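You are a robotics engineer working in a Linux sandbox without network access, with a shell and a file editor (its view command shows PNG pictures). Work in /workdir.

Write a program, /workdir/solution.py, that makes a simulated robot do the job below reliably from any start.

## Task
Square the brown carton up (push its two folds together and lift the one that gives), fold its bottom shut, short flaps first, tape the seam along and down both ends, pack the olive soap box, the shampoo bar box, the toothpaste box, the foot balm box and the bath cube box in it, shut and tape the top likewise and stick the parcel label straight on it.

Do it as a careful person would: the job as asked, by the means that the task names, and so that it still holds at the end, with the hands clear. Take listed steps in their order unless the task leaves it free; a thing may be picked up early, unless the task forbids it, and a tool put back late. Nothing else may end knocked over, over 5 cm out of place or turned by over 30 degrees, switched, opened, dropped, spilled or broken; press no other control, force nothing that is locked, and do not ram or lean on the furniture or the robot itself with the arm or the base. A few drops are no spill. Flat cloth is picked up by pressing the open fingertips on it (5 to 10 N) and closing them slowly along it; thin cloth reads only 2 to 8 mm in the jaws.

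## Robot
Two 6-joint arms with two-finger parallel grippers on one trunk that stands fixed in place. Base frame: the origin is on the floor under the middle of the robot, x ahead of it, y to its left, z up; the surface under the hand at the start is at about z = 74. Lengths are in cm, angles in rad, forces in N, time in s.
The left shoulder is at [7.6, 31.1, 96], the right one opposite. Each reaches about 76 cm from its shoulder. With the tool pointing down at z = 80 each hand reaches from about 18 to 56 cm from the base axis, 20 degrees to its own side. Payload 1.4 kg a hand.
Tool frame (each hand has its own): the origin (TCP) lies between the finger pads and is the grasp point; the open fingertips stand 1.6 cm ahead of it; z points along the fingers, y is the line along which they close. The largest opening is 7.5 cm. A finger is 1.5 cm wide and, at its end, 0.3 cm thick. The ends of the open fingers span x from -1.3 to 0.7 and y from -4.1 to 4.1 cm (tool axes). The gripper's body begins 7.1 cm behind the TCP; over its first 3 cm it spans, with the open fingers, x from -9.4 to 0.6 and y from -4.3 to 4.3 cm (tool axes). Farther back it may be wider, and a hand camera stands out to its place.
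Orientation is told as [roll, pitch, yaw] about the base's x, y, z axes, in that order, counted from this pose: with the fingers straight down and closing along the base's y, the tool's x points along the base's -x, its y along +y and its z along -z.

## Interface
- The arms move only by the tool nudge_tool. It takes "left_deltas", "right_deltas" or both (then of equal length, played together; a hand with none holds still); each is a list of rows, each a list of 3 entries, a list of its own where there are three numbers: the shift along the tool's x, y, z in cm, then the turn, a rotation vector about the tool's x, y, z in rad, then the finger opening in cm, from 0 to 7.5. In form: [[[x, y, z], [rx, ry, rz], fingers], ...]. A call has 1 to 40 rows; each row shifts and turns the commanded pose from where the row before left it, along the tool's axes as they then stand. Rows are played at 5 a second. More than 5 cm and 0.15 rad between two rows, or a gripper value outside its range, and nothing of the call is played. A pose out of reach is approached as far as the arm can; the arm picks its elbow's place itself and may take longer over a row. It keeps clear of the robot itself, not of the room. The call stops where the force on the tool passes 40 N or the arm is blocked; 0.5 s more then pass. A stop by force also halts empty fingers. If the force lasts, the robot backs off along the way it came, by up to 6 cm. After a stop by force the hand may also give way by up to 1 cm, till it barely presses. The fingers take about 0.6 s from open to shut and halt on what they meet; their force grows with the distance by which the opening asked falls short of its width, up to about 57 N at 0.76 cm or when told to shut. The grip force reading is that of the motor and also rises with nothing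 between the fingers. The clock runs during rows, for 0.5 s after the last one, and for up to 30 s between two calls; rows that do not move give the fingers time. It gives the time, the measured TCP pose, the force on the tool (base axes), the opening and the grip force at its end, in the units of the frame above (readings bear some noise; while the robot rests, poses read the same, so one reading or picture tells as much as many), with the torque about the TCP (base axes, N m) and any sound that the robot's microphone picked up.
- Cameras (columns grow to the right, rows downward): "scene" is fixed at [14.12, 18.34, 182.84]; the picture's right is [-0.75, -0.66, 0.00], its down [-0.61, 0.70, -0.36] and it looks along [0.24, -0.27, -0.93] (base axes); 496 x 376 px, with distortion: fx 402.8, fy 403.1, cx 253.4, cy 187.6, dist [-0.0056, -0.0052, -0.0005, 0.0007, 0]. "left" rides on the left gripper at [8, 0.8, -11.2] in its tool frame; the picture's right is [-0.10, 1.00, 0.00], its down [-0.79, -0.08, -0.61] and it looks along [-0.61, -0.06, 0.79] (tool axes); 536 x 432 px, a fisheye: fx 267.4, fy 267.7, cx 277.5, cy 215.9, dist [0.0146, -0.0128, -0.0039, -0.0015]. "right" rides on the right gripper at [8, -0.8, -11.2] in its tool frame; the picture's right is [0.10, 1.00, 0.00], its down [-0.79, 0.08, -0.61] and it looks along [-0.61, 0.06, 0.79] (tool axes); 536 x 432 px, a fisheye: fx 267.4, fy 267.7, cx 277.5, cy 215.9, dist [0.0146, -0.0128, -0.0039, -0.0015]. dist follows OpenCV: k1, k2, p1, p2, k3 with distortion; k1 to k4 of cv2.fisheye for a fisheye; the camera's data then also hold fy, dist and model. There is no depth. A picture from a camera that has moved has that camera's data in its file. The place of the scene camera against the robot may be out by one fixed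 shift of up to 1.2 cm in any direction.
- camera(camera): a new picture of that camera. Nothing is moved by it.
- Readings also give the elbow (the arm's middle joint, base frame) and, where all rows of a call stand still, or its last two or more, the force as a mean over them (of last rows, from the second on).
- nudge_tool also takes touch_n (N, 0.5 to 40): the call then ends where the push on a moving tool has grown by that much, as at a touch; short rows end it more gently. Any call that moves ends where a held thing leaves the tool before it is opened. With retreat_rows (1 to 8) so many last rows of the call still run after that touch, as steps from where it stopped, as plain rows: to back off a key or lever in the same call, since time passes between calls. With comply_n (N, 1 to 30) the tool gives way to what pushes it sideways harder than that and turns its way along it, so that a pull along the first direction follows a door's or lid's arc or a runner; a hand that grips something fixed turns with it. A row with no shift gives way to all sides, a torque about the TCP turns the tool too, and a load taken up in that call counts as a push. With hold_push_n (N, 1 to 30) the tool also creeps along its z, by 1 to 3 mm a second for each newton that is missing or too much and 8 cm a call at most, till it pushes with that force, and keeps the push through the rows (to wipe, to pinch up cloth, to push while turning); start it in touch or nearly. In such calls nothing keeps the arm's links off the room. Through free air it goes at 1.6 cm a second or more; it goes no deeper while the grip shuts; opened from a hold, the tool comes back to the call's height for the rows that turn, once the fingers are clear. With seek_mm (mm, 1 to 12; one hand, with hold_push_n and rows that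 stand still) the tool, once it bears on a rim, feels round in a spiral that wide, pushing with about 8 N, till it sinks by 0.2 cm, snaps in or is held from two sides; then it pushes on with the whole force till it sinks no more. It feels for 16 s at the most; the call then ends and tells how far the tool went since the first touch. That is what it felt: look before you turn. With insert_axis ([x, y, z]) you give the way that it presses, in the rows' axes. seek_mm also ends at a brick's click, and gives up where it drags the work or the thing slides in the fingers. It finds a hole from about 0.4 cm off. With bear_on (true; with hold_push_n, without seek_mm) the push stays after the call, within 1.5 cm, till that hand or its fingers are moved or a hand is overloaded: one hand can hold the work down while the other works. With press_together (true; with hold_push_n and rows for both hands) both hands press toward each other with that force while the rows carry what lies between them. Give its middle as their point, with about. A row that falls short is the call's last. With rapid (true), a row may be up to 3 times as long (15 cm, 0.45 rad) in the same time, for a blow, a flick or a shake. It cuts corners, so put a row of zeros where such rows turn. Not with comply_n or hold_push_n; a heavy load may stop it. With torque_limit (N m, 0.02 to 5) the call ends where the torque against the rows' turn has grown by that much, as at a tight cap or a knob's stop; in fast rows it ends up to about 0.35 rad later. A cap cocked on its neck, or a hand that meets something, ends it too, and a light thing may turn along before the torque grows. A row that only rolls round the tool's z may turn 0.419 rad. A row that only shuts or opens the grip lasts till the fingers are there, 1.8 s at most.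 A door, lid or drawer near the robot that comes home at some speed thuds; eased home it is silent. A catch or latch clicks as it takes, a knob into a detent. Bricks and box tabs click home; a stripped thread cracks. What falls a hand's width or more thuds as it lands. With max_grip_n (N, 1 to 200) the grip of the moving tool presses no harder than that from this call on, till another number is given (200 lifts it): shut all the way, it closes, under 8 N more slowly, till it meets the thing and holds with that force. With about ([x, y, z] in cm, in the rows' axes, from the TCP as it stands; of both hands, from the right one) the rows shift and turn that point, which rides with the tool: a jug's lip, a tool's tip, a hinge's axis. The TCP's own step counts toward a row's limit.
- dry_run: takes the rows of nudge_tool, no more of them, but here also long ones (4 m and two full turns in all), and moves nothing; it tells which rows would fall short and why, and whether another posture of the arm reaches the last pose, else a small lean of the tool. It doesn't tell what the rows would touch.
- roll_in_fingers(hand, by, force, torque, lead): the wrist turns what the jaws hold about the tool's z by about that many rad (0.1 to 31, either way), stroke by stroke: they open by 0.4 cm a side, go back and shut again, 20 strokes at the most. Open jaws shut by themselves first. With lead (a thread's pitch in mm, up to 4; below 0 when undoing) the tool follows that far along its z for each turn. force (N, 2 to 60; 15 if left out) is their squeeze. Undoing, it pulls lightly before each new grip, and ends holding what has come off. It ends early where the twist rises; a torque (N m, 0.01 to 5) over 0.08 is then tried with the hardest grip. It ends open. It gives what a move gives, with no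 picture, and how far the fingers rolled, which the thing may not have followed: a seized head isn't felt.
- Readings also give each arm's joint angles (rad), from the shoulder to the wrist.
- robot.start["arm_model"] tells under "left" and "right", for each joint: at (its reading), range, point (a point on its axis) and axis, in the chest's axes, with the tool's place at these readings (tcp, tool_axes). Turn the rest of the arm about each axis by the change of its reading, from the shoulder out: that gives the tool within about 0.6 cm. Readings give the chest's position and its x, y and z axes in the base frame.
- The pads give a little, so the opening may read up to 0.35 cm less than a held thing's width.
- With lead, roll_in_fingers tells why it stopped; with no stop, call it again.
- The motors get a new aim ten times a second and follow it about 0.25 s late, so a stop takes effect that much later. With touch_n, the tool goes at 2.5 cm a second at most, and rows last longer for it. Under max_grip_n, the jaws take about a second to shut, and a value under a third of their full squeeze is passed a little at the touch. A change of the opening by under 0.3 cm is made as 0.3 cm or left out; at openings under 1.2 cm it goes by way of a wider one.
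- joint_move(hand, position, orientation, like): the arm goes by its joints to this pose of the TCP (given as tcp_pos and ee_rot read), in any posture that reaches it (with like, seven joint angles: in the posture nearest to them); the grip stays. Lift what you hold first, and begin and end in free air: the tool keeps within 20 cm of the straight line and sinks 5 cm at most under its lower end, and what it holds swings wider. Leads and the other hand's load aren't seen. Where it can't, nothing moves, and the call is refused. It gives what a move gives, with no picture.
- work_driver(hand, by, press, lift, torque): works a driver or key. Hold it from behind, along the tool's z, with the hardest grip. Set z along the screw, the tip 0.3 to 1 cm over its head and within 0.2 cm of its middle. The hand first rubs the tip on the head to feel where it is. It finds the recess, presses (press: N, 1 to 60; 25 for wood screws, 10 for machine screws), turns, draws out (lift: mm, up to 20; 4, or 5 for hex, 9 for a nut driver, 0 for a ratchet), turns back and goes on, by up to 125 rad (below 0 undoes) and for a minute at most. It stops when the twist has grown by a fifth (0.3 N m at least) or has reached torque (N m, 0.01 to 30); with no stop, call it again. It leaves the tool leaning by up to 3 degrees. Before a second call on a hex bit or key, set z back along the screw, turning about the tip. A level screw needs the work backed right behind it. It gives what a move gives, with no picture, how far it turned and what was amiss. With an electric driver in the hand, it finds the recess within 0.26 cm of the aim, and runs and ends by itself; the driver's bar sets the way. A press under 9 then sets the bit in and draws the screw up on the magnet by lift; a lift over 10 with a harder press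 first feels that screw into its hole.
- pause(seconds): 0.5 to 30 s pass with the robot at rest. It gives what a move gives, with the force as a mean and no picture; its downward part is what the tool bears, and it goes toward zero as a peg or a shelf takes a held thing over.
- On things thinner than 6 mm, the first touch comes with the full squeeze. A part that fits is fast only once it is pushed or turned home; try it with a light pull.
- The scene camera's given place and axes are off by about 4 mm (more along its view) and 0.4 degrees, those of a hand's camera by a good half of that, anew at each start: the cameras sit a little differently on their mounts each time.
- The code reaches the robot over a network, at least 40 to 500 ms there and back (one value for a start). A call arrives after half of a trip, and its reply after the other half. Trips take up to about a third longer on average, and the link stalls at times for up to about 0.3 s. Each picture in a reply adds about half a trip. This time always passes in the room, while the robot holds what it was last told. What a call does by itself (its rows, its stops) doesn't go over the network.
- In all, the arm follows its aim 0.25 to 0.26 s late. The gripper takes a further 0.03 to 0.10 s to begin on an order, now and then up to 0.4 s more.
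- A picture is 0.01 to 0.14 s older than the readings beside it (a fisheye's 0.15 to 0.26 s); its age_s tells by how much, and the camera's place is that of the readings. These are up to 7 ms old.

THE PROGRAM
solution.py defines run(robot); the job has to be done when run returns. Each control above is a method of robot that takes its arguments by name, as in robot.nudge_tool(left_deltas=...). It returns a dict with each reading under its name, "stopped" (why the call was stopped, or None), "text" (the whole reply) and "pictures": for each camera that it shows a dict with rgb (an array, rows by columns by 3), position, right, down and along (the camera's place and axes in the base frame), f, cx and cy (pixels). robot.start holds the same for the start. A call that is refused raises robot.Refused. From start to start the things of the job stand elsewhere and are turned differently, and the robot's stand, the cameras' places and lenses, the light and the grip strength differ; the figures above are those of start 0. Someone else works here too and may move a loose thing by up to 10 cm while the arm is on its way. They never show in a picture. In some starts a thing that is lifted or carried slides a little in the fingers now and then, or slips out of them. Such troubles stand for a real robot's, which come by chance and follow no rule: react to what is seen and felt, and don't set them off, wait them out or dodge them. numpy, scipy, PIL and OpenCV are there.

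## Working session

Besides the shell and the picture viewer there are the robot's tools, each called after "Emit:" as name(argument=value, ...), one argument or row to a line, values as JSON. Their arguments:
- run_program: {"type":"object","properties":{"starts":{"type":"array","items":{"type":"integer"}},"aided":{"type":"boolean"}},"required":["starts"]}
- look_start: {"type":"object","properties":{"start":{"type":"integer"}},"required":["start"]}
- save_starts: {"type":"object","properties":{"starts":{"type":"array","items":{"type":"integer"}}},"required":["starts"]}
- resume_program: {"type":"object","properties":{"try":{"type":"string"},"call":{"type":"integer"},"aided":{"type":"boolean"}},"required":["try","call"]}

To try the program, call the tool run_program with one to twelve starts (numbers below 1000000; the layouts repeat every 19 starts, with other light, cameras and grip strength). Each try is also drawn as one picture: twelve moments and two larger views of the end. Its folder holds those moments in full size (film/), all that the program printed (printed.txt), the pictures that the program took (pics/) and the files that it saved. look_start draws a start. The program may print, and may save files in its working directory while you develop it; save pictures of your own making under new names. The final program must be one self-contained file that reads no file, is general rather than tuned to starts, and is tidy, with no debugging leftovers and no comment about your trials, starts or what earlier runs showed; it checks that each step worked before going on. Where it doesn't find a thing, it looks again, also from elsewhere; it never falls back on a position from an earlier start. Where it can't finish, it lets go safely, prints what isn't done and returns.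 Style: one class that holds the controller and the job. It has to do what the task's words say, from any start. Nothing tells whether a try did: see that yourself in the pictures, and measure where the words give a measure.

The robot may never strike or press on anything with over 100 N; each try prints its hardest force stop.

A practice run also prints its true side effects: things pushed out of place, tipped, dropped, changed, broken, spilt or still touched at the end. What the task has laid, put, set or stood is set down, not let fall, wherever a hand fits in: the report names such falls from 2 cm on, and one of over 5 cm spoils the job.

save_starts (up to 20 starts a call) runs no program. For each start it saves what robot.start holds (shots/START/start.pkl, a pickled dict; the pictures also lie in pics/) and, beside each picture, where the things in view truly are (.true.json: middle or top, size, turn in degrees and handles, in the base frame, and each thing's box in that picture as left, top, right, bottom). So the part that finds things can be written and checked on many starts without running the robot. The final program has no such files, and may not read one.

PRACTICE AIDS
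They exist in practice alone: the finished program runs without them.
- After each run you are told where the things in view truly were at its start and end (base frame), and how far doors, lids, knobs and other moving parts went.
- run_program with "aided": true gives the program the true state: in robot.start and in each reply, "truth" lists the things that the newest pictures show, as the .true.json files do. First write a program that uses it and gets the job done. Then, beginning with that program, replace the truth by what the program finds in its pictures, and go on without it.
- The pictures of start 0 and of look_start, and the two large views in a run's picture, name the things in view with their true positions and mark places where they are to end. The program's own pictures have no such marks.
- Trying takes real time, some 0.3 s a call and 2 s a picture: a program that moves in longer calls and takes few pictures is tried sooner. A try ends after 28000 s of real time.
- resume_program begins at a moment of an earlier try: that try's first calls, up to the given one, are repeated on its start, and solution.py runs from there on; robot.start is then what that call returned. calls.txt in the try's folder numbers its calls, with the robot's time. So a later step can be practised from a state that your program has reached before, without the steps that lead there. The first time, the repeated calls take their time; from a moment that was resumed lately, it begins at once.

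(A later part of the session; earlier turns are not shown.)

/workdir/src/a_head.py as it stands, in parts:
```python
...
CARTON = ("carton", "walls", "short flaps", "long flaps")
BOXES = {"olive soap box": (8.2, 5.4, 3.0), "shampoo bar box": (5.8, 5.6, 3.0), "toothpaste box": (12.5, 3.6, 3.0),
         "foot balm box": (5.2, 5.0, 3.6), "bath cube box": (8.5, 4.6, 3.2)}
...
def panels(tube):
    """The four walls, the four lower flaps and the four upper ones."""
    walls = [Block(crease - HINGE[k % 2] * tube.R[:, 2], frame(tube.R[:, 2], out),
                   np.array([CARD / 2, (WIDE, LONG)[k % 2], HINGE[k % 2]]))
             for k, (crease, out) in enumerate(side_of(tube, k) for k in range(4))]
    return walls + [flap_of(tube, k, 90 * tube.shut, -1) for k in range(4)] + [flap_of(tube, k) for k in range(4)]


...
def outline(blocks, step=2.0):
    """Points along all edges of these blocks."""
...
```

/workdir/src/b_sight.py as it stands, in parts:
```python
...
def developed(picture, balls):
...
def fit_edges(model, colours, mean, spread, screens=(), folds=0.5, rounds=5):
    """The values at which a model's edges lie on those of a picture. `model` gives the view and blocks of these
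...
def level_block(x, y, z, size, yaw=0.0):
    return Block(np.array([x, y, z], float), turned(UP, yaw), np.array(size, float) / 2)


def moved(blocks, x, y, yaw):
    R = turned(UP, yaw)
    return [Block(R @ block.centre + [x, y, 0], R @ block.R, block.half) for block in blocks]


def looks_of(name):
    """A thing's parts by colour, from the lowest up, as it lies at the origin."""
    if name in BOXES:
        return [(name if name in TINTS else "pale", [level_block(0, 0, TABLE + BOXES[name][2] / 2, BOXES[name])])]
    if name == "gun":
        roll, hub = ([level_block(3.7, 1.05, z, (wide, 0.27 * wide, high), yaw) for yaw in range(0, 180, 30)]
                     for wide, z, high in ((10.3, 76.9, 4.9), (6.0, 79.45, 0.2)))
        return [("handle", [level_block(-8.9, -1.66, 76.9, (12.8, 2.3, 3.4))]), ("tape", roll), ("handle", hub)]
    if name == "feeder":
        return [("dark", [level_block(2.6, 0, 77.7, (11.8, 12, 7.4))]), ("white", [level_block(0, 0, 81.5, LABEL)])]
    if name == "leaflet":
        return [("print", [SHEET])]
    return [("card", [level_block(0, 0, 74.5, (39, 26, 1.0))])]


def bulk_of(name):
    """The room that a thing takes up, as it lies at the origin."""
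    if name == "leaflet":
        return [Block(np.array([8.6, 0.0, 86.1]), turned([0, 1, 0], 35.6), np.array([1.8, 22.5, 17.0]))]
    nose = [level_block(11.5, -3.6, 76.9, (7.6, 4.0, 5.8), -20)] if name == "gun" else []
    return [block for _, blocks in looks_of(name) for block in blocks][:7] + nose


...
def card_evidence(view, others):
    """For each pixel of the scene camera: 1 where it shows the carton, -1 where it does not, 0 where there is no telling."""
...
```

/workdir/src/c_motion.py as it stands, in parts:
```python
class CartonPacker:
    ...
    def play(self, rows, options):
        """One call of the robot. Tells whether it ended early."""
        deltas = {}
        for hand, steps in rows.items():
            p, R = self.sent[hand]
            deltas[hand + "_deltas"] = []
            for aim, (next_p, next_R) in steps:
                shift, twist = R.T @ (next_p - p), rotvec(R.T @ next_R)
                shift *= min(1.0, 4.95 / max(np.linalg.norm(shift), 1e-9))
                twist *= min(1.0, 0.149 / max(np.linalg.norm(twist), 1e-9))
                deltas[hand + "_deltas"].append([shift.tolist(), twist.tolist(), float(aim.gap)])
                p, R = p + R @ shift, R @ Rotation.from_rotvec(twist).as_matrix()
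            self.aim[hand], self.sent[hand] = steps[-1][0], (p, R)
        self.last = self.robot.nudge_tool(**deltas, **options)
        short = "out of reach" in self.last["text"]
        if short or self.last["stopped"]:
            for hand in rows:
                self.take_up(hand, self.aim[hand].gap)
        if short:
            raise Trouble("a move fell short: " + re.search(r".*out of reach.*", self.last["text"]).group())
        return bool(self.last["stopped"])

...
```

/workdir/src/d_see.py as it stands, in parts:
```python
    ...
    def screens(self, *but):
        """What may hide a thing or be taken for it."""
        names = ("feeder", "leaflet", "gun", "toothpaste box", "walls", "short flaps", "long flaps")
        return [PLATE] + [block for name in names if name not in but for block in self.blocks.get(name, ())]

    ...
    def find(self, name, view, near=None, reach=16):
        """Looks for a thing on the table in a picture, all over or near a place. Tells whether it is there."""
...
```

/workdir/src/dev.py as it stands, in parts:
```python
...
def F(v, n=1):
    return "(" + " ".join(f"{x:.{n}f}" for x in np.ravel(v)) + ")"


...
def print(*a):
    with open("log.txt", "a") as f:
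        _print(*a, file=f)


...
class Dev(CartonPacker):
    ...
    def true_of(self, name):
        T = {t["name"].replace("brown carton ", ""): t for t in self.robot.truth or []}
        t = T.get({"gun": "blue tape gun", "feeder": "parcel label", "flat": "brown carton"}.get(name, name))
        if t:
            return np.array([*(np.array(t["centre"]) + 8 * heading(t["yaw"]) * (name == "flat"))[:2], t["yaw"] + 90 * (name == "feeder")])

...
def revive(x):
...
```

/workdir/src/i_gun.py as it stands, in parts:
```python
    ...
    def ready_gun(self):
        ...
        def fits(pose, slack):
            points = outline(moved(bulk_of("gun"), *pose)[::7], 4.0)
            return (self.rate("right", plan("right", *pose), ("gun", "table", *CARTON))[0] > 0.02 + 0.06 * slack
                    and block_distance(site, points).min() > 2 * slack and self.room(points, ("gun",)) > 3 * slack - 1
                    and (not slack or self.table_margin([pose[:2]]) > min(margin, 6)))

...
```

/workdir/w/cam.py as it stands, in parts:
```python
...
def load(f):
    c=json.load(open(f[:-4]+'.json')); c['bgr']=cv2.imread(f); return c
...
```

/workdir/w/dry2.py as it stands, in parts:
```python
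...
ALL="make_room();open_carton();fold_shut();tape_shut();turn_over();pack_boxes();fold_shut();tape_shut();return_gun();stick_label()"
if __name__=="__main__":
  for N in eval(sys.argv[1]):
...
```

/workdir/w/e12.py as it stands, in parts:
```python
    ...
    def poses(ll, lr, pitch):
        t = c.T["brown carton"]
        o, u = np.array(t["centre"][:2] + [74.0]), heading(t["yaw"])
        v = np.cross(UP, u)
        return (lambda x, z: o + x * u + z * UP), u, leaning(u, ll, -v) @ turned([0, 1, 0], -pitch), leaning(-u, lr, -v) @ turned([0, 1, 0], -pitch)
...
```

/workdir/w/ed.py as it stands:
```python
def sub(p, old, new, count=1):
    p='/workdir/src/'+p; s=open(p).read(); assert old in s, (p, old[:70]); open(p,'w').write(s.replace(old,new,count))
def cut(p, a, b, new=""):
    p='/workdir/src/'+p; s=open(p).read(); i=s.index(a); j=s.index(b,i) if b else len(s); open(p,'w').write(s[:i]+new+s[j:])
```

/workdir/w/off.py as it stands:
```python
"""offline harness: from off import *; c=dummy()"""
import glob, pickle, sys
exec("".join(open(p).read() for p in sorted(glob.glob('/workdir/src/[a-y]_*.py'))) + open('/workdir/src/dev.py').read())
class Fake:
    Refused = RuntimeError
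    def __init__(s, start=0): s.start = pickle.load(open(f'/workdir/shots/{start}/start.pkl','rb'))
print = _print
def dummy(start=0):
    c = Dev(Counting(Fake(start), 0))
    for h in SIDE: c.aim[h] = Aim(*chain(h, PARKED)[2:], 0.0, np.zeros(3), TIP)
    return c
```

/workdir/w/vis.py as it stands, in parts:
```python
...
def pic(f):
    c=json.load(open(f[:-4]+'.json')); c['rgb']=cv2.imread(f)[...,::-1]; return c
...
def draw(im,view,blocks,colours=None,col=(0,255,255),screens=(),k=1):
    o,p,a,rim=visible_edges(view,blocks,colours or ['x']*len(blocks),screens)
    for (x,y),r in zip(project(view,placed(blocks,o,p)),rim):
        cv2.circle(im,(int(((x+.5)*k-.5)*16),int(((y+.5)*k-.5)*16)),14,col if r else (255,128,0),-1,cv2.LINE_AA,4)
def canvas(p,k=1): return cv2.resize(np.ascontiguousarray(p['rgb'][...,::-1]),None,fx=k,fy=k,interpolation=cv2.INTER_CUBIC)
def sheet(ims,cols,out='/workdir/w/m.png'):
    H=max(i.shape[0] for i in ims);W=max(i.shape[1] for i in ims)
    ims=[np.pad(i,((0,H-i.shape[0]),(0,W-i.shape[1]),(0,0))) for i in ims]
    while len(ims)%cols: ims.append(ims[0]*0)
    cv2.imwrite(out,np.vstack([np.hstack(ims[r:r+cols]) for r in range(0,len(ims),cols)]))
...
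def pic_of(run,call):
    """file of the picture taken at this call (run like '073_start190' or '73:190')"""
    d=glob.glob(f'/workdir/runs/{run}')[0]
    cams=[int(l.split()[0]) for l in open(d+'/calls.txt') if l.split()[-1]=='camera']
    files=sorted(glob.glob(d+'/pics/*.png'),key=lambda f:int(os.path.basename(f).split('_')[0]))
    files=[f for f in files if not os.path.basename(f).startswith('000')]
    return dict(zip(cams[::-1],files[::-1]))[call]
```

```bash
cd /workdir; for s in 196 200; do echo "=== $s"; sed -n '/== survey/,$p' runs/074_start$s/log.txt | grep -v "find.*s\]" | cut -c1-210 | head -64; done
```

```text
=== 196
== survey call 29 t=79
   cpu 27
   choose move the tape gun [(-0.0, 'right', (20, -1))]
   find[31h] gun 0.00/0.73/217 (45 -49 8) err (0.6 0.4 1.3)
  T34 gun wall=2   ('in', [43.3, -8.5, 82.3], -113.0)
       r: e=(0.0 -0.1 0.2) f=(1.1 -0.1 -0.9) g=2.17 
   laid[41] gun (45 -46 28) err (1.1 0.7 0.8)
   choose move the olive soap box [(-0.47, 'left', ((0, -20, 0, 0), ((49.0, 49.0, 75.5), 0), 180))]
   find[43h] olive s 0.00/0.95/93 (32 19 82) err (-0.5 0.3 0.4)
  T45 picked olive soap box wall=2  ([47.4, -10.2, 74.6], -113.0, 2) 
       l: e=(0.1 -0.1 0.1) f=(0.1 0.0 -1.3) g=5.4 
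   laid[50] olive s (49 49 -156) err (-1.3 1.4 0.8)
   choose move the toothpaste box [(-0.92, 'left', ((2, -30, 0, 0), ((58.0, 28.0, 75.5), 0), 0))]
   find[52h] toothpa 0.00/0.73/87 (62 17 9) err (1.0 1.2 1.2)
  T54 picked toothpaste box wall=2  ([47.4, -10.2, 74.6], -113.0, 2) 
       l: e=(0.1 -0.1 0.1) f=(-0.1 0.0 -0.2) g=3.53 
   laid[59] toothpa (58 28 -2) err (0.8 0.9 0.8)
   choose move the foot balm box [(-0.47, 'right', ((2, -50, 1.0, 0), ((31.0, 7.0, 75.5), 0), 180))]
   find[62h] foot ba 0.00/0.92/81 (69 -7 34) err (0.7 1.3 0.7)
   !! near right -1.6 foot balm box in fingers<pick<put_aside
  T64 picked foot balm box wall=2  ([47.4, -10.2, 74.6], -113.0, 2) 
       r: e=(0.0 -0.0 -0.0) f=(-0.5 -0.2 0.2) g=4.94 
   laid[69] foot ba (31 7 137) err (-0.8 0.5 1.4)
   choose move the foot balm box [(-0.91, 'left', ((0, -20, 0, 0), ((58.0, 40.0, 75.5), 0), 180))]
   find[72h] foot ba 0.00/1.00/77 (32 6 137) err (-0.2 -0.0 0.9)
  T74 picked foot balm box wall=2   ('in', [43.2, -8.7, 82.7], -113.0)
       l: e=(-0.1 0.0 0.2) f=(0.2 -0.4 -1.4) g=4.9 
   laid[79] foot ba (58 40 -169) err (-1.1 1.1 -0.1)
   pair slide the flat carton -0.47 {'left': (16, 180, 20, 0), 'right': (12, 180, 0, 0)} ['(0.30 0.91)', '(0.70 1.15)']
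  T84 pressed wall=2   ('in', [43.3, -8.5, 82.3], -113.0)
       l: e=(-1.1 0.7 -0.4) f=(1.2 -0.8 -7.6) g=2.09 r: e=(-0.3 0.1 0.1) f=(0.1 -0.3 -7.6) g=2.09 
  T85 slid wall=2   ('in', [38.2, -4.2, 82.3], -91.0)
       l: e=(-0.0 -0.5 -0.2) f=(-2.3 1.2 -5.2) g=2.09 r: e=(0.7 -0.3 0.2) f=(-2.9 0.7 -7.4) g=2.05 
   pair slide the flat carton -0.13 {'left': (16, 180, 0, 0), 'right': (12, 180, 0, 0)} ['(0.42 1.15)', '(0.65 1.15)']
  T91 pressed wall=2   ('in', [38.2, -4.2, 82.3], -91.0)
       l: e=(-0.4 0.0 -0.5) f=(0.2 0.0 -5.5) g=2.09 r: e=(-0.3 0.1 0.1) f=(0.1 -0.2 -7.6) g=2.09 
  T92 slid wall=2   ('in', [37.4, -3.6, 82.3], -91.0)
       l: e=(-0.1 -0.2 -0.4) f=(-1.9 1.5 -5.3) g=2.09 r: e=(0.3 -0.1 0.2) f=(-1.8 1.1 -7.8) g=2.09 
== room call 95 t=234
   cpu 36
  T103 pop wall=17   ('in', [37.5, -3.6, 82.4], -90.0)
   span (38.7 36.7)
  T106 up wall=98   ('in', [37.5, -3.8, 82.5], -90.0)
   SEE[110] (41.6 -9.1 81.4) yaw -90 sh 44 fl (0 1 1 -10) agree 0.98/0.98 sup 0.96 | err (0.0 0.0) yaw 0.5 sh -0.0 true flaps (0 1 1 -10) | exp (0.0 0.2) -0 -0
   choose stand the carton up [(-1.93, 'left', (7, -45, 50, 1, 11.523307130643644)), (-2.38, 'right', (7, 45, 50, 1, 11.523307130643644))]
  T115 gripped wall=21 bbf=-7 ftf=3 ltf=-2  ('in', [49.9, -1.1, 91.7], -91.0)
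       l: e=(-0.0 0.1 0.1) f=(0.4 -1.0 -0.7) g=0.27 
  T116 turned wall=11 bbf=-7 ftf=3 ltf=-2  ('in', [51.7, 5.6, 93.2], -81.0)
       l: e=(1.1 -0.6 1.8) f=(-1.4 -0.5 -2.2) g=0.27 
  T117 down wall=7 bbf=-4 ftf=3 ltf=-2  ('in', [52.7, 5.7, 92.8], -81.0)
       l: e=(1.1 -1.0 3.0) f=(-0.3 -0.8 -4.3) g=0.27 
   SEE[121] (34.5 -5.6 79.4) yaw -84 sh 26 fl (0 0 -3 -11) agree 0.47/0.98 sup 0.97 | err (0.0 0.0) yaw 0.8 sh 0.0 true flaps (0 0 -3 -11) | exp (6.5 1.6) 6 19
!! TROUBLE open 121 there is no way to stand the carton up | None | choose < stand_up < open_carton < stages
!! TROUBLE open 122 there is no way to stand the carton up | None | choose < stand_up < open_carton < stages
!! TROUBLE open 123 there is no way to stand the carton up | None | choose < stand_up < open_carton < stages
=== 200
== survey call 25 t=75
   cpu 26
   choose move the tape gun [(-0.0, 'right', (20, -1))]
   find[27h] gun 0.00/0.70/223 (51 -54 10) err (-0.7 -0.5 -0.1)
  T30 gun wall=2   ('in', [44.5, -12.0, 82.3], -90.0)
       r: e=(0.2 -0.1 0.1) f=(-0.1 0.1 0.2) g=2.18 
   laid[37] gun (51 -54 29) err (0.1 -0.2 -0.5)
   choose move the shampoo bar box [(-0.00, 'left', ((0, -20, 0, 0), ((46.0, 43.0, 75.5), 0), 180))]
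   find[39h] shampoo 0.00/0.85/82 (41 14 98) err (-0.4 -0.4 1.5)
  T41 picked shampoo bar box wall=2  ([49.0, -12.0, 74.2], -90.0, 0) 
       l: e=(0.1 -0.1 0.5) f=(0.5 -0.4 -3.0) g=5.74 
   laid[46] shampoo (46 43 -162) err (-0.8 0.4 1.0)
   choose move the foot balm box [(-1.52, 'left', ((0, -50, 1.0, 15), ((52.0, 34.0, 75.5), 0), 180))]
   find[48h] foot ba 0.00/0.91/62 (70 13 150) err (-0.5 0.4 -0.7)
  T50 picked foot balm box wall=2   ('in', [44.5, -12.0, 82.3], -90.0)
       l: e=(-0.2 0.3 0.3) f=(1.5 -0.4 -1.8) g=4.98 
   laid[55] foot ba (52 34 -175) err (-1.1 0.4 3.0)
   choose move the olive soap box [(-3.11, 'right', ((2, -50, 2.49, -28), ((40.0, 10.0, 75.5), 30), 0))]
   find[58h] olive s 0.00/0.94/90 (67 -5 79) err (-0.3 0.4 -0.8)
   !! near right -0.2 olive soap box in pick<put_aside<fetch
   !! near right -1.6 olive soap box in fingers<pick<put_aside
  T60 picked olive soap box wall=2  ([49.0, -12.0, 74.2], -90.0, 0) 
       r: e=(0.0 0.1 0.4) f=(1.2 0.6 -1.1) g=5.99 
   ## STOP[61] stopped in row 4 (right hand): the held thing left the tool; the commanded pose is now the measured one in pick<put_aside<fetch
   laid[65] olive s (40 10 -0) err (-27.7 15.7 -62.5)
   choose move the olive soap box [(-1.60, 'left', ((2, -30, 0, 0), ((61.0, 43.0, 75.5), 0), 0))]
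   find[68h] olive s 0.00/0.02/92 (40 10 -0) err (-27.7 15.7 -62.4)
!! TROUBLE room 68 the olive soap box is not where it was | None | confirm < pick < put_aside < fetch
   choose move the olive soap box [(-2.49, 'right', ((2, -50, 2.49, -15), ((40.0, 10.0, 75.5), 30), 0))]
   find[74h] olive s 0.00/0.93/81 (67 -5 62) err (-0.2 0.3 0.2)
   !! near right -1.6 olive soap box in fingers<pick<put_aside
  T76 picked olive soap box wall=2  ([49.0, -12.0, 74.2], -90.0, 0) 
       r: e=(0.1 0.5 0.7) f=(0.9 0.4 -1.2) g=5.43 
   laid[81] olive s (40 10 -0) err (-0.7 -0.2 -2.5)
   choose move the olive soap box [(-1.83, 'left', ((2, -30, 0, 0), ((61.0, 43.0, 75.5), -30), 0))]
   find[84h] olive s 0.00/0.95/94 (40 10 2) err (-0.2 -0.1 -0.5)
  T86 picked olive soap box wall=2  ([49.0, -12.0, 74.2], -90.0, 0) 
       l: e=(0.3 0.3 -0.1) f=(-1.3 0.1 2.0) g=5.38 
   laid[91] olive s (61 43 -17) err (-0.4 -0.4 -2.7)
   pair slide the flat carton -0.47 {'left': (16, 180, 20, 0), 'right': (12, 180, 0, 0)} ['(0.34 0.91)', '(0.56 1.15)']
  T96 pressed wall=2  ([49.0, -12.0, 74.2], -90.0, 0) 
       l: e=(-0.5 1.4 -0.1) f=(1.5 -1.8 -8.9) g=2.1 r: e=(-0.4 0.5 -0.0) f=(0.3 -0.6 -7.2) g=1.88 
  T97 slid wall=2  ([43.7, -5.2, 74.2], -89.0, 0) 
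       l: e=(0.4 -0.2 -0.1) f=(-1.7 2.3 -5.6) g=2.1 r: e=(0.2 0.5 0.0) f=(-1.1 1.3 -7.6) g=1.9 
== room call 100 t=250
   cpu 38
  T108 pop wall=16  ([43.8, -4.4, 74.2], -89.0, 0) 
   span (38.4 36.0)
  T111 up wall=96  ([43.8, -4.4, 74.3], -89.0, 1) 
   SEE[115] (43.6 -9.9 81.2) yaw -89 sh 43 fl (0 2 -1 -10) agree 0.97/0.97 sup 0.93 | err (-0.3 0.3) yaw 0.2 sh 0.0 true flaps (0 2 -1 -10) | exp (-0.0 -0.3) -0 1
   choose stand the carton up [(-1.67, 'left', (7, -45, 40, 1, 10.843054186303476)), (-2.16, 'right', (7, 45, 50, 1, 10.843054186303476))]
  T120 gripped wall=29 bbf=-10 ltf=-1 ([47.4, -2.6, 80.4], -90.0, 30) 
       l: e=(0.3 0.4 -0.6) f=(-3.5 2.4 2.2) g=0.28 
  T121 turned wall=30 bbf=-8 ltf=-1 ([40.3, 1.8, 87.1], -79.0, 78) 
       l: e=(1.0 0.0 1.3) f=(-1.1 -1.4 -2.0) g=0.28 
  T122 down wall=27 bbf=-3 ftf=4 ([40.9, 1.8, 87.0], -79.0, 82) 
       l: e=(1.7 -0.7 2.2) f=(-1.4 -0.4 -2.7) g=0.31 
   ** MOVED[125] brown carton [40.0, 1.6, 86.8] -79.0 -> [44.4, 2.7, 87.1] -80.0 hand 66
   SEE[126] (51.3 -2.6 87.1) yaw -81 sh 41 fl (-1 0 3 -1) agree 0.60/0.72 sup 0.85 | err (0.5 -0.3) yaw -1.2 sh -0.0 true flaps (-1 0 3 -1) | exp (-10.3 -1.4) 3 2
!! TROUBLE open 126 the carton is not in a shape that can be made out | None | see_carton < open_carton < stages
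   pair take the carton by its flaps -0.96 {'left': (1, -20, 0, 0), 'right': (-1, 30, 0, 0)} ['(0.22 4.88)', '(0.27 5.33)']
  T130 gripped wall=40 bbf=-4 fbf=1 ftf=1 ([44.7, 2.9, 87.1], -81.0, 90) 
       l: e=(0.4 -0.1 -0.2) f=(-0.0 0.3 1.0) g=0.0 r: e=(0.2 0.0 -0.1) f=(0.3 0.3 0.3) g=0.0 
  T131 led wall=40 bbf=-4 fbf=1 ftf=1 ltf=-1 ([46.9, 4.3, 88.1], -88.0, 95) 
```

```bash
cd /workdir/w; sed -n '/== survey/,$p' ../runs/074_start197/log.txt | grep -v "find.*s\]" | cut -c1-200 | head -24; grep "gun" ../runs/074_start199/log.txt | head -7 | cut -c1-150; cat > v11.py <<'E'
"""v11.py name run:call ... draws the thing as believed after that look"""
from vis import *
def looks(run):
    out={}
    with open(f'/workdir/runs/{run}/looks.pkl','rb') as f:
        while True:
            try: L=revive(pickle.load(f)); out[L[0]]=L
            except EOFError: return out
def view_of(run,call,L=None):
    L=(L or looks(run))[call]; p=pic(pic_of(run,call)); v=developed(p,L[2].balls)
    return p,L[2]._replace(tint=v.tint,light=v.light),L
def ctl(L):
    c=dummy(); c.blocks=dict(L[7]); c.poses=dict(L[8]); c.robot.truth=L[6]; c.robot.n=L[0]; return c
if __name__=="__main__":
  ims=[]
  for a in sys.argv[2:]:
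    run,call=a.split(':'); run=run.replace('_','_start'); p,v,L=view_of(run,int(call)); c=ctl(L)
    name=sys.argv[1]; ok=c.find(name,v,c.poses.get(name,(48,-48))[:2],14)
    im=canvas(p)
    t=c.poses.get(name,c.true_of(name))
    if t is not None:
        cols,bl=zip(*((co,b) for co,bs in looks_of(name) for b in bs)); draw(im,v,moved(bl,*t),cols,screens=c.screens(name))
    ims.append(im)
  sheet(ims,3)
E
python3 v11.py gun 074_207:29 074_207:31 074_203:31 074_199:29 074_199:31 074_196:31
```

```text
== survey call 34 t=96
   cpu 36
   choose move the tape gun [(-0.0, 'right', (20, -1))]
   find[36h] gun 0.00/0.75/220 (36 -44 10) err (-1.3 -0.3 0.1)
  T39 gun wall=2   ('in', [29.5, -2.0, 82.3], -90.0)
       r: e=(-0.0 0.0 0.2) f=(1.8 0.1 -1.4) g=2.18 
   laid[46] gun (36 -44 20) err (-0.6 -0.4 -0.1)
   choose move the olive soap box [(-1.50, 'left', ((0, 0, -2.49, -28), ((43.0, 49.0, 75.5), 0), 180))]
   find[48h] olive s 0.00/0.92/84 (20 14 146) err (-1.3 -0.3 -0.2)
  T50 picked olive soap box wall=2  ([34.0, -2.0, 74.2], -90.0, 0) 
       l: e=(0.2 -0.0 -0.0) f=(-0.1 0.0 0.2) g=6.44 
!! TROUBLE room 50 the olive soap box is not in the fingers | None | pick < put_aside < fetch < clear_site
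   choose move the olive soap box [(-1.50, 'left', ((0, 0, -2.49, -28), ((43.0, 49.0, 75.5), 0), 180))]
   find[58h] olive s 0.00/0.94/75 (20 15 146) err (-1.2 -0.4 -0.3)
!! TROUBLE room 59 a move fell short: left hand out of reach, approached as far as the arm can: row 3 (row 3: the arm would meet the robot's body; short by 0.9 cm and 0.0 rad) | None | play < play < m
   choose move the olive soap box [(-1.50, 'left', ((0, 0, -2.49, -28), ((43.0, 49.0, 75.5), 0), 180))]
   find[65h] olive s 0.00/0.90/94 (20 15 146) err (-1.3 -0.3 -0.2)
  T67 picked olive soap box wall=2  ([34.0, -2.0, 74.2], -90.0, 0) 
       l: e=(0.1 0.2 -0.1) f=(-0.2 -0.2 1.4) g=6.51 
!! TROUBLE room 67 the olive soap box is not in the fingers | None | pick < put_aside < fetch < clear_site
   find[2s] gun 0.40/0.79/65 (47 -47 -21) at (47.1 -46.7 -21.4)
   find[29s] gun 0.41/0.79/65 (46 -46 -22) at (46.0 -46.3 -21.8)
   find[31h] gun 0.67/0.59/236 (47 -48 12) err (0.7 0.3 1.4)
   find[33h] gun 0.44/0.45/188 (51 -51 81) err (3.9 -2.1 69.7)
   find[37h] gun 0.39/0.48/131 (52 -43 -116) at (51.6 -42.9 -116.1)
!! TROUBLE survey 49 the gun is not to be seen | None | locate < survey < stages
   find[55s] gun 0.41/0.80/65 (46 -46 -21) at (46.0 -46.3 -21.2)
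   find[29s] gun 0.44/0.64/108 (50 -51 49) at (49.9 -50.9 49.0)
   find[31h] gun 0.69/0.62/267 (48 -49 10) err (0.9 -0.8 0.2)
   find[31h] gun 0.56/0.62/212 (53 -55 4) err (-1.5 -2.0 -2.5)
   find[29s] gun 0.41/0.79/65 (47 -49 20) at (46.7 -48.9 19.9)
   find[31h] gun 0.67/0.59/236 (47 -48 12) err (0.7 0.3 1.4)
   find[31h] gun 0.60/0.71/216 (45 -49 8) err (0.6 0.4 1.3)
```

View /workdir/w/m.png

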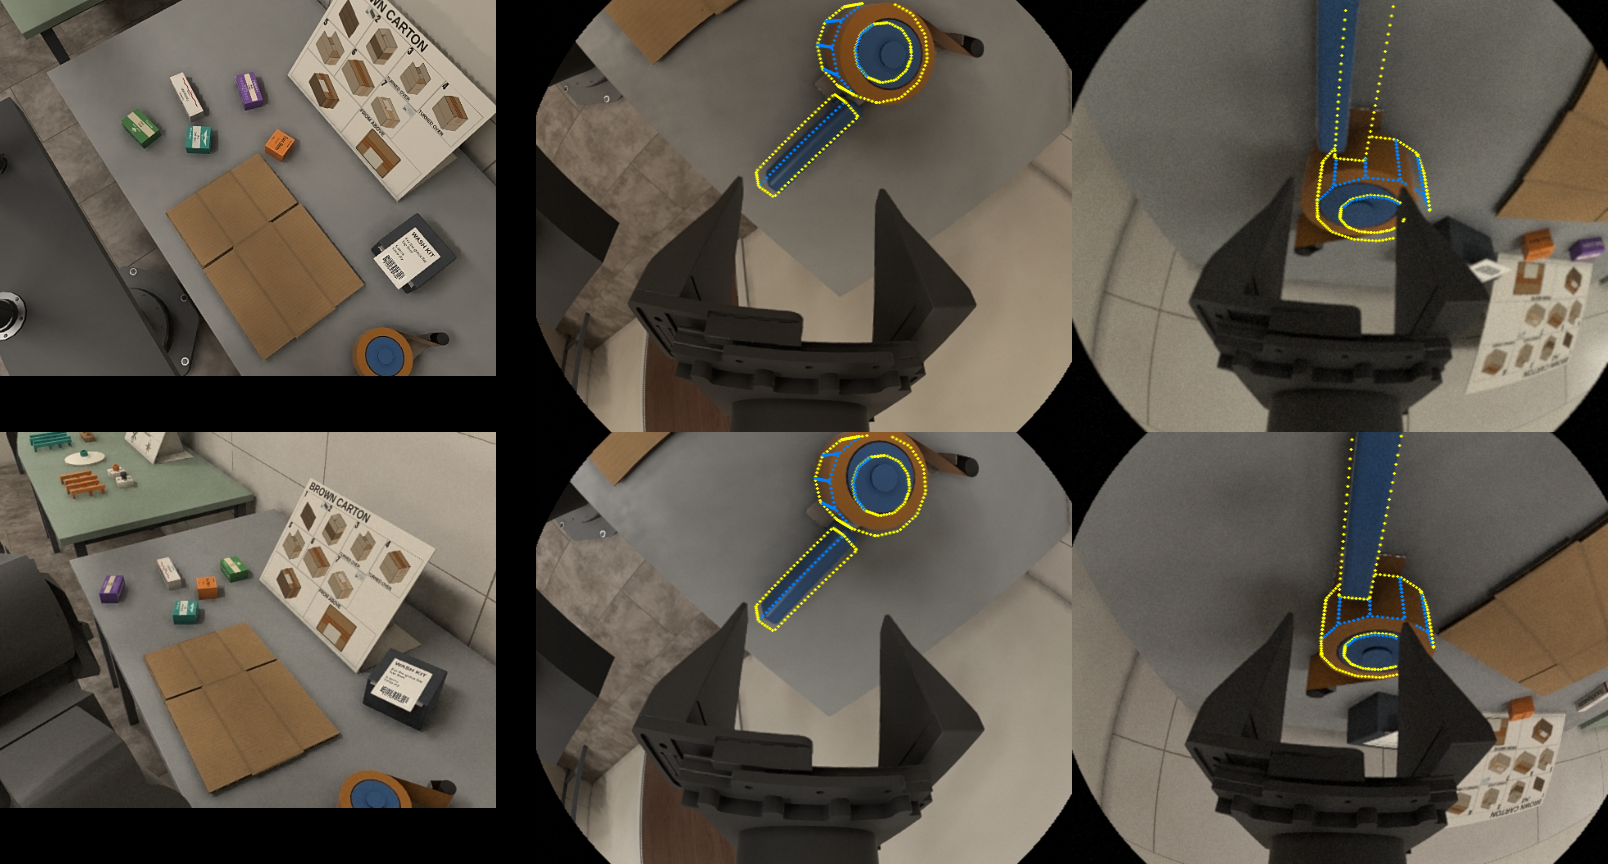

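```bash
cd /workdir/w; cat > v12.py <<'E'
from v11 import *
ims=[]
for run,call,t,box in (('074_start207',31,(48,-49,10),(200,0,460,210)),('074_start203',31,(52.6,-54.8,4.4),(190,0,450,260)),('074_start196',31,(45,-49,8),(190,0,450,260))):
    p,v,L=view_of(run,call); c=ctl(L)
    cols,bl=zip(*((co,b) for co,bs in looks_of("gun") for b in bs))
    for sp in (1,.5,.25):
        f=fit_edges(lambda x:(v,moved(bl,*x)),cols,t,np.array([1,1,5])*sp,c.screens("gun"),rounds=3); t=f.values
    print(F(t),f.support)
    im=canvas(p,3); draw(im,v,moved(bl,*t),cols,screens=c.screens("gun"),k=3); ims.append(im[3*box[1]:3*box[3],3*box[0]:3*box[2]])
sheet(ims,3)
E
python3 v12.py
```

```text
(47.8 -49.4 10.2) 0.6274863825308696
(52.6 -54.8 3.9) 0.6232527601775399
(45.2 -48.8 8.3) 0.7201317681206597
```

View /workdir/w/m.png

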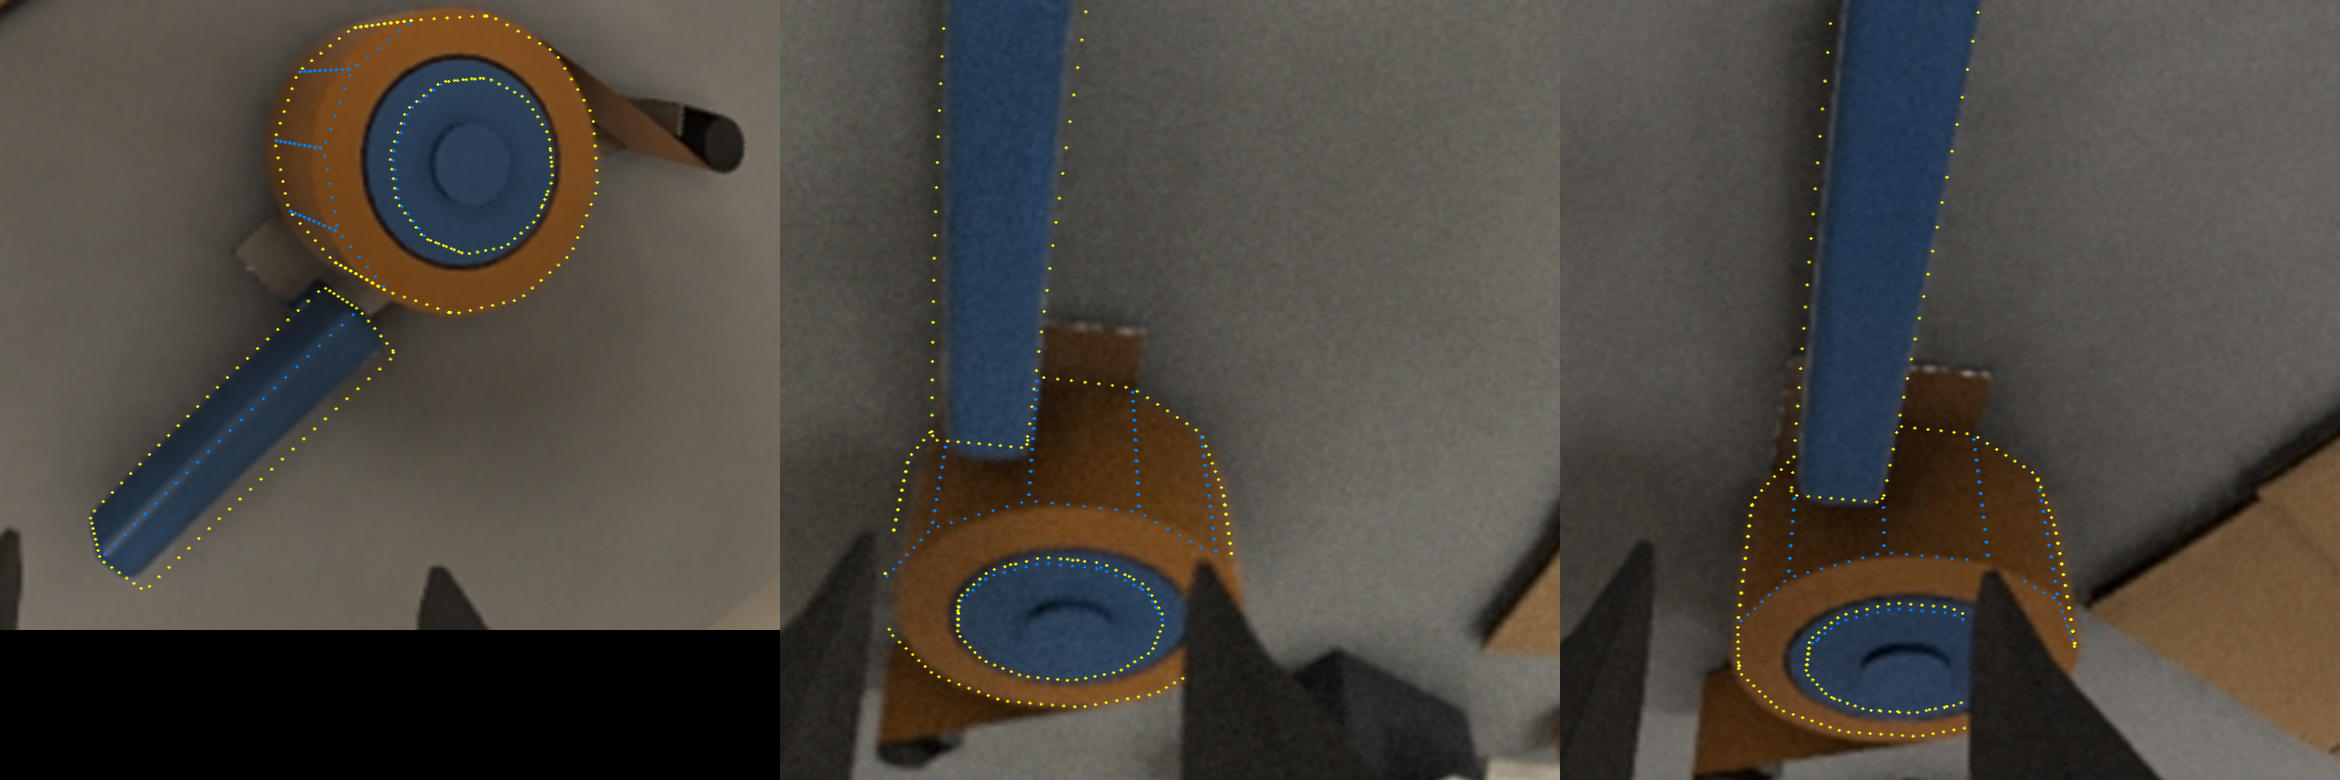

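```bash
cd /workdir/w; cat > p5.py <<'E'
from ed import *
cut('b_sight.py','        roll, hub = (','    if name == "feeder":','''        roll, hub = ([level_block(3.7, 1.05, z, (wide, 0.27 * wide, high), yaw) for yaw in range(0, 180, 30)]
                     for wide, z, high in ((10.4, 76.9, 4.9), (6.9, 79.4, 0.1)))
        handle = [level_block(-8.9, -1.66, 76.9, size) for size in ((12.8, 2.2, 2.5), (12.8, 1.4, 3.3))]
        return [("handle", handle), ("tape", roll), ("handle", hub)]
''')
sub('b_sight.py','for block in blocks][:7] + nose','for block in blocks][:8] + nose')
sub('i_gun.py','outline(moved(bulk_of("gun"), *pose)[::7], 4.0)','outline(moved(bulk_of("gun"), *pose)[::8], 4.0)')
sub('c_motion.py','float(aim.gap)])','min(float(aim.gap), 7.5)])')
E
python3 p5.py; python3 v11.py gun 074_207:29 074_207:31 074_203:31 074_199:29 074_199:31 074_196:31 074_203:29 074_207:33 074_207:37 074_200:27 074_197:36
cat > v13.py <<'E'
"""v13.py run:call ... carton fits"""
from v11 import *
def cartons(run):
    out={}
    with open(f'/workdir/runs/{run}/cartons.pkl','rb') as f:
        while True:
            try: L=revive(pickle.load(f)); out[L[0]]=L
            except EOFError: return out
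if __name__=="__main__":
  ims=[]
  for a in sys.argv[1:]:
    run,call=a.split(':'); run=run.replace('_','_start'); p,v,L=view_of(run,int(call)); c=ctl(L); C=cartons(run)[int(call)]
    im=canvas(p,2); draw(im,v,panels(C[3]),k=2); ims.append(im)
    ev=card_evidence(v,c.screens(*CARTON,"toothpaste box")+[b for n in BOXES for b in c.blocks.get(n,())])
    if len(sys.argv)<4: ims.append(cv2.cvtColor(cv2.resize(np.uint8(127*(ev+1)),None,fx=2,fy=2),cv2.COLOR_GRAY2BGR))
  sheet(ims,2)
E
python3 v13.py 074_200:126
```

```text
   find[29s] gun 0.51/0.98/97 (48 -50 24) at (48.1 -49.8 24.1)
   find[31h] gun 0.78/0.92/271 (48 -49 10) err (0.7 -0.5 0.2)
   find[31h] gun 0.59/0.81/239 (53 -54 6) err (-1.3 -1.7 -1.3)
   find[29s] gun 0.40/0.88/87 (47 -50 34) at (47.2 -49.8 33.8)
   find[31h] gun 0.72/0.93/259 (47 -48 13) err (0.5 0.6 2.1)
   find[31h] gun 0.65/0.85/218 (45 -49 8) err (0.7 0.5 1.0)
   find[29s] gun 0.68/1.00/149 (53 -53 5) at (53.5 -53.0 5.1)
   find[33h] gun 0.51/0.70/214 (50 -51 61) err (3.3 -2.1 51.4)
   find[37h] gun 0.45/0.84/81 (48 -49 30) err (1.2 -0.8 20.3)
   find[27h] gun 0.68/0.88/238 (51 -54 10) err (-0.8 -0.4 -0.3)
   find[36h] gun 0.66/0.86/217 (36 -44 10) err (-1.2 -0.2 -0.1)
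```

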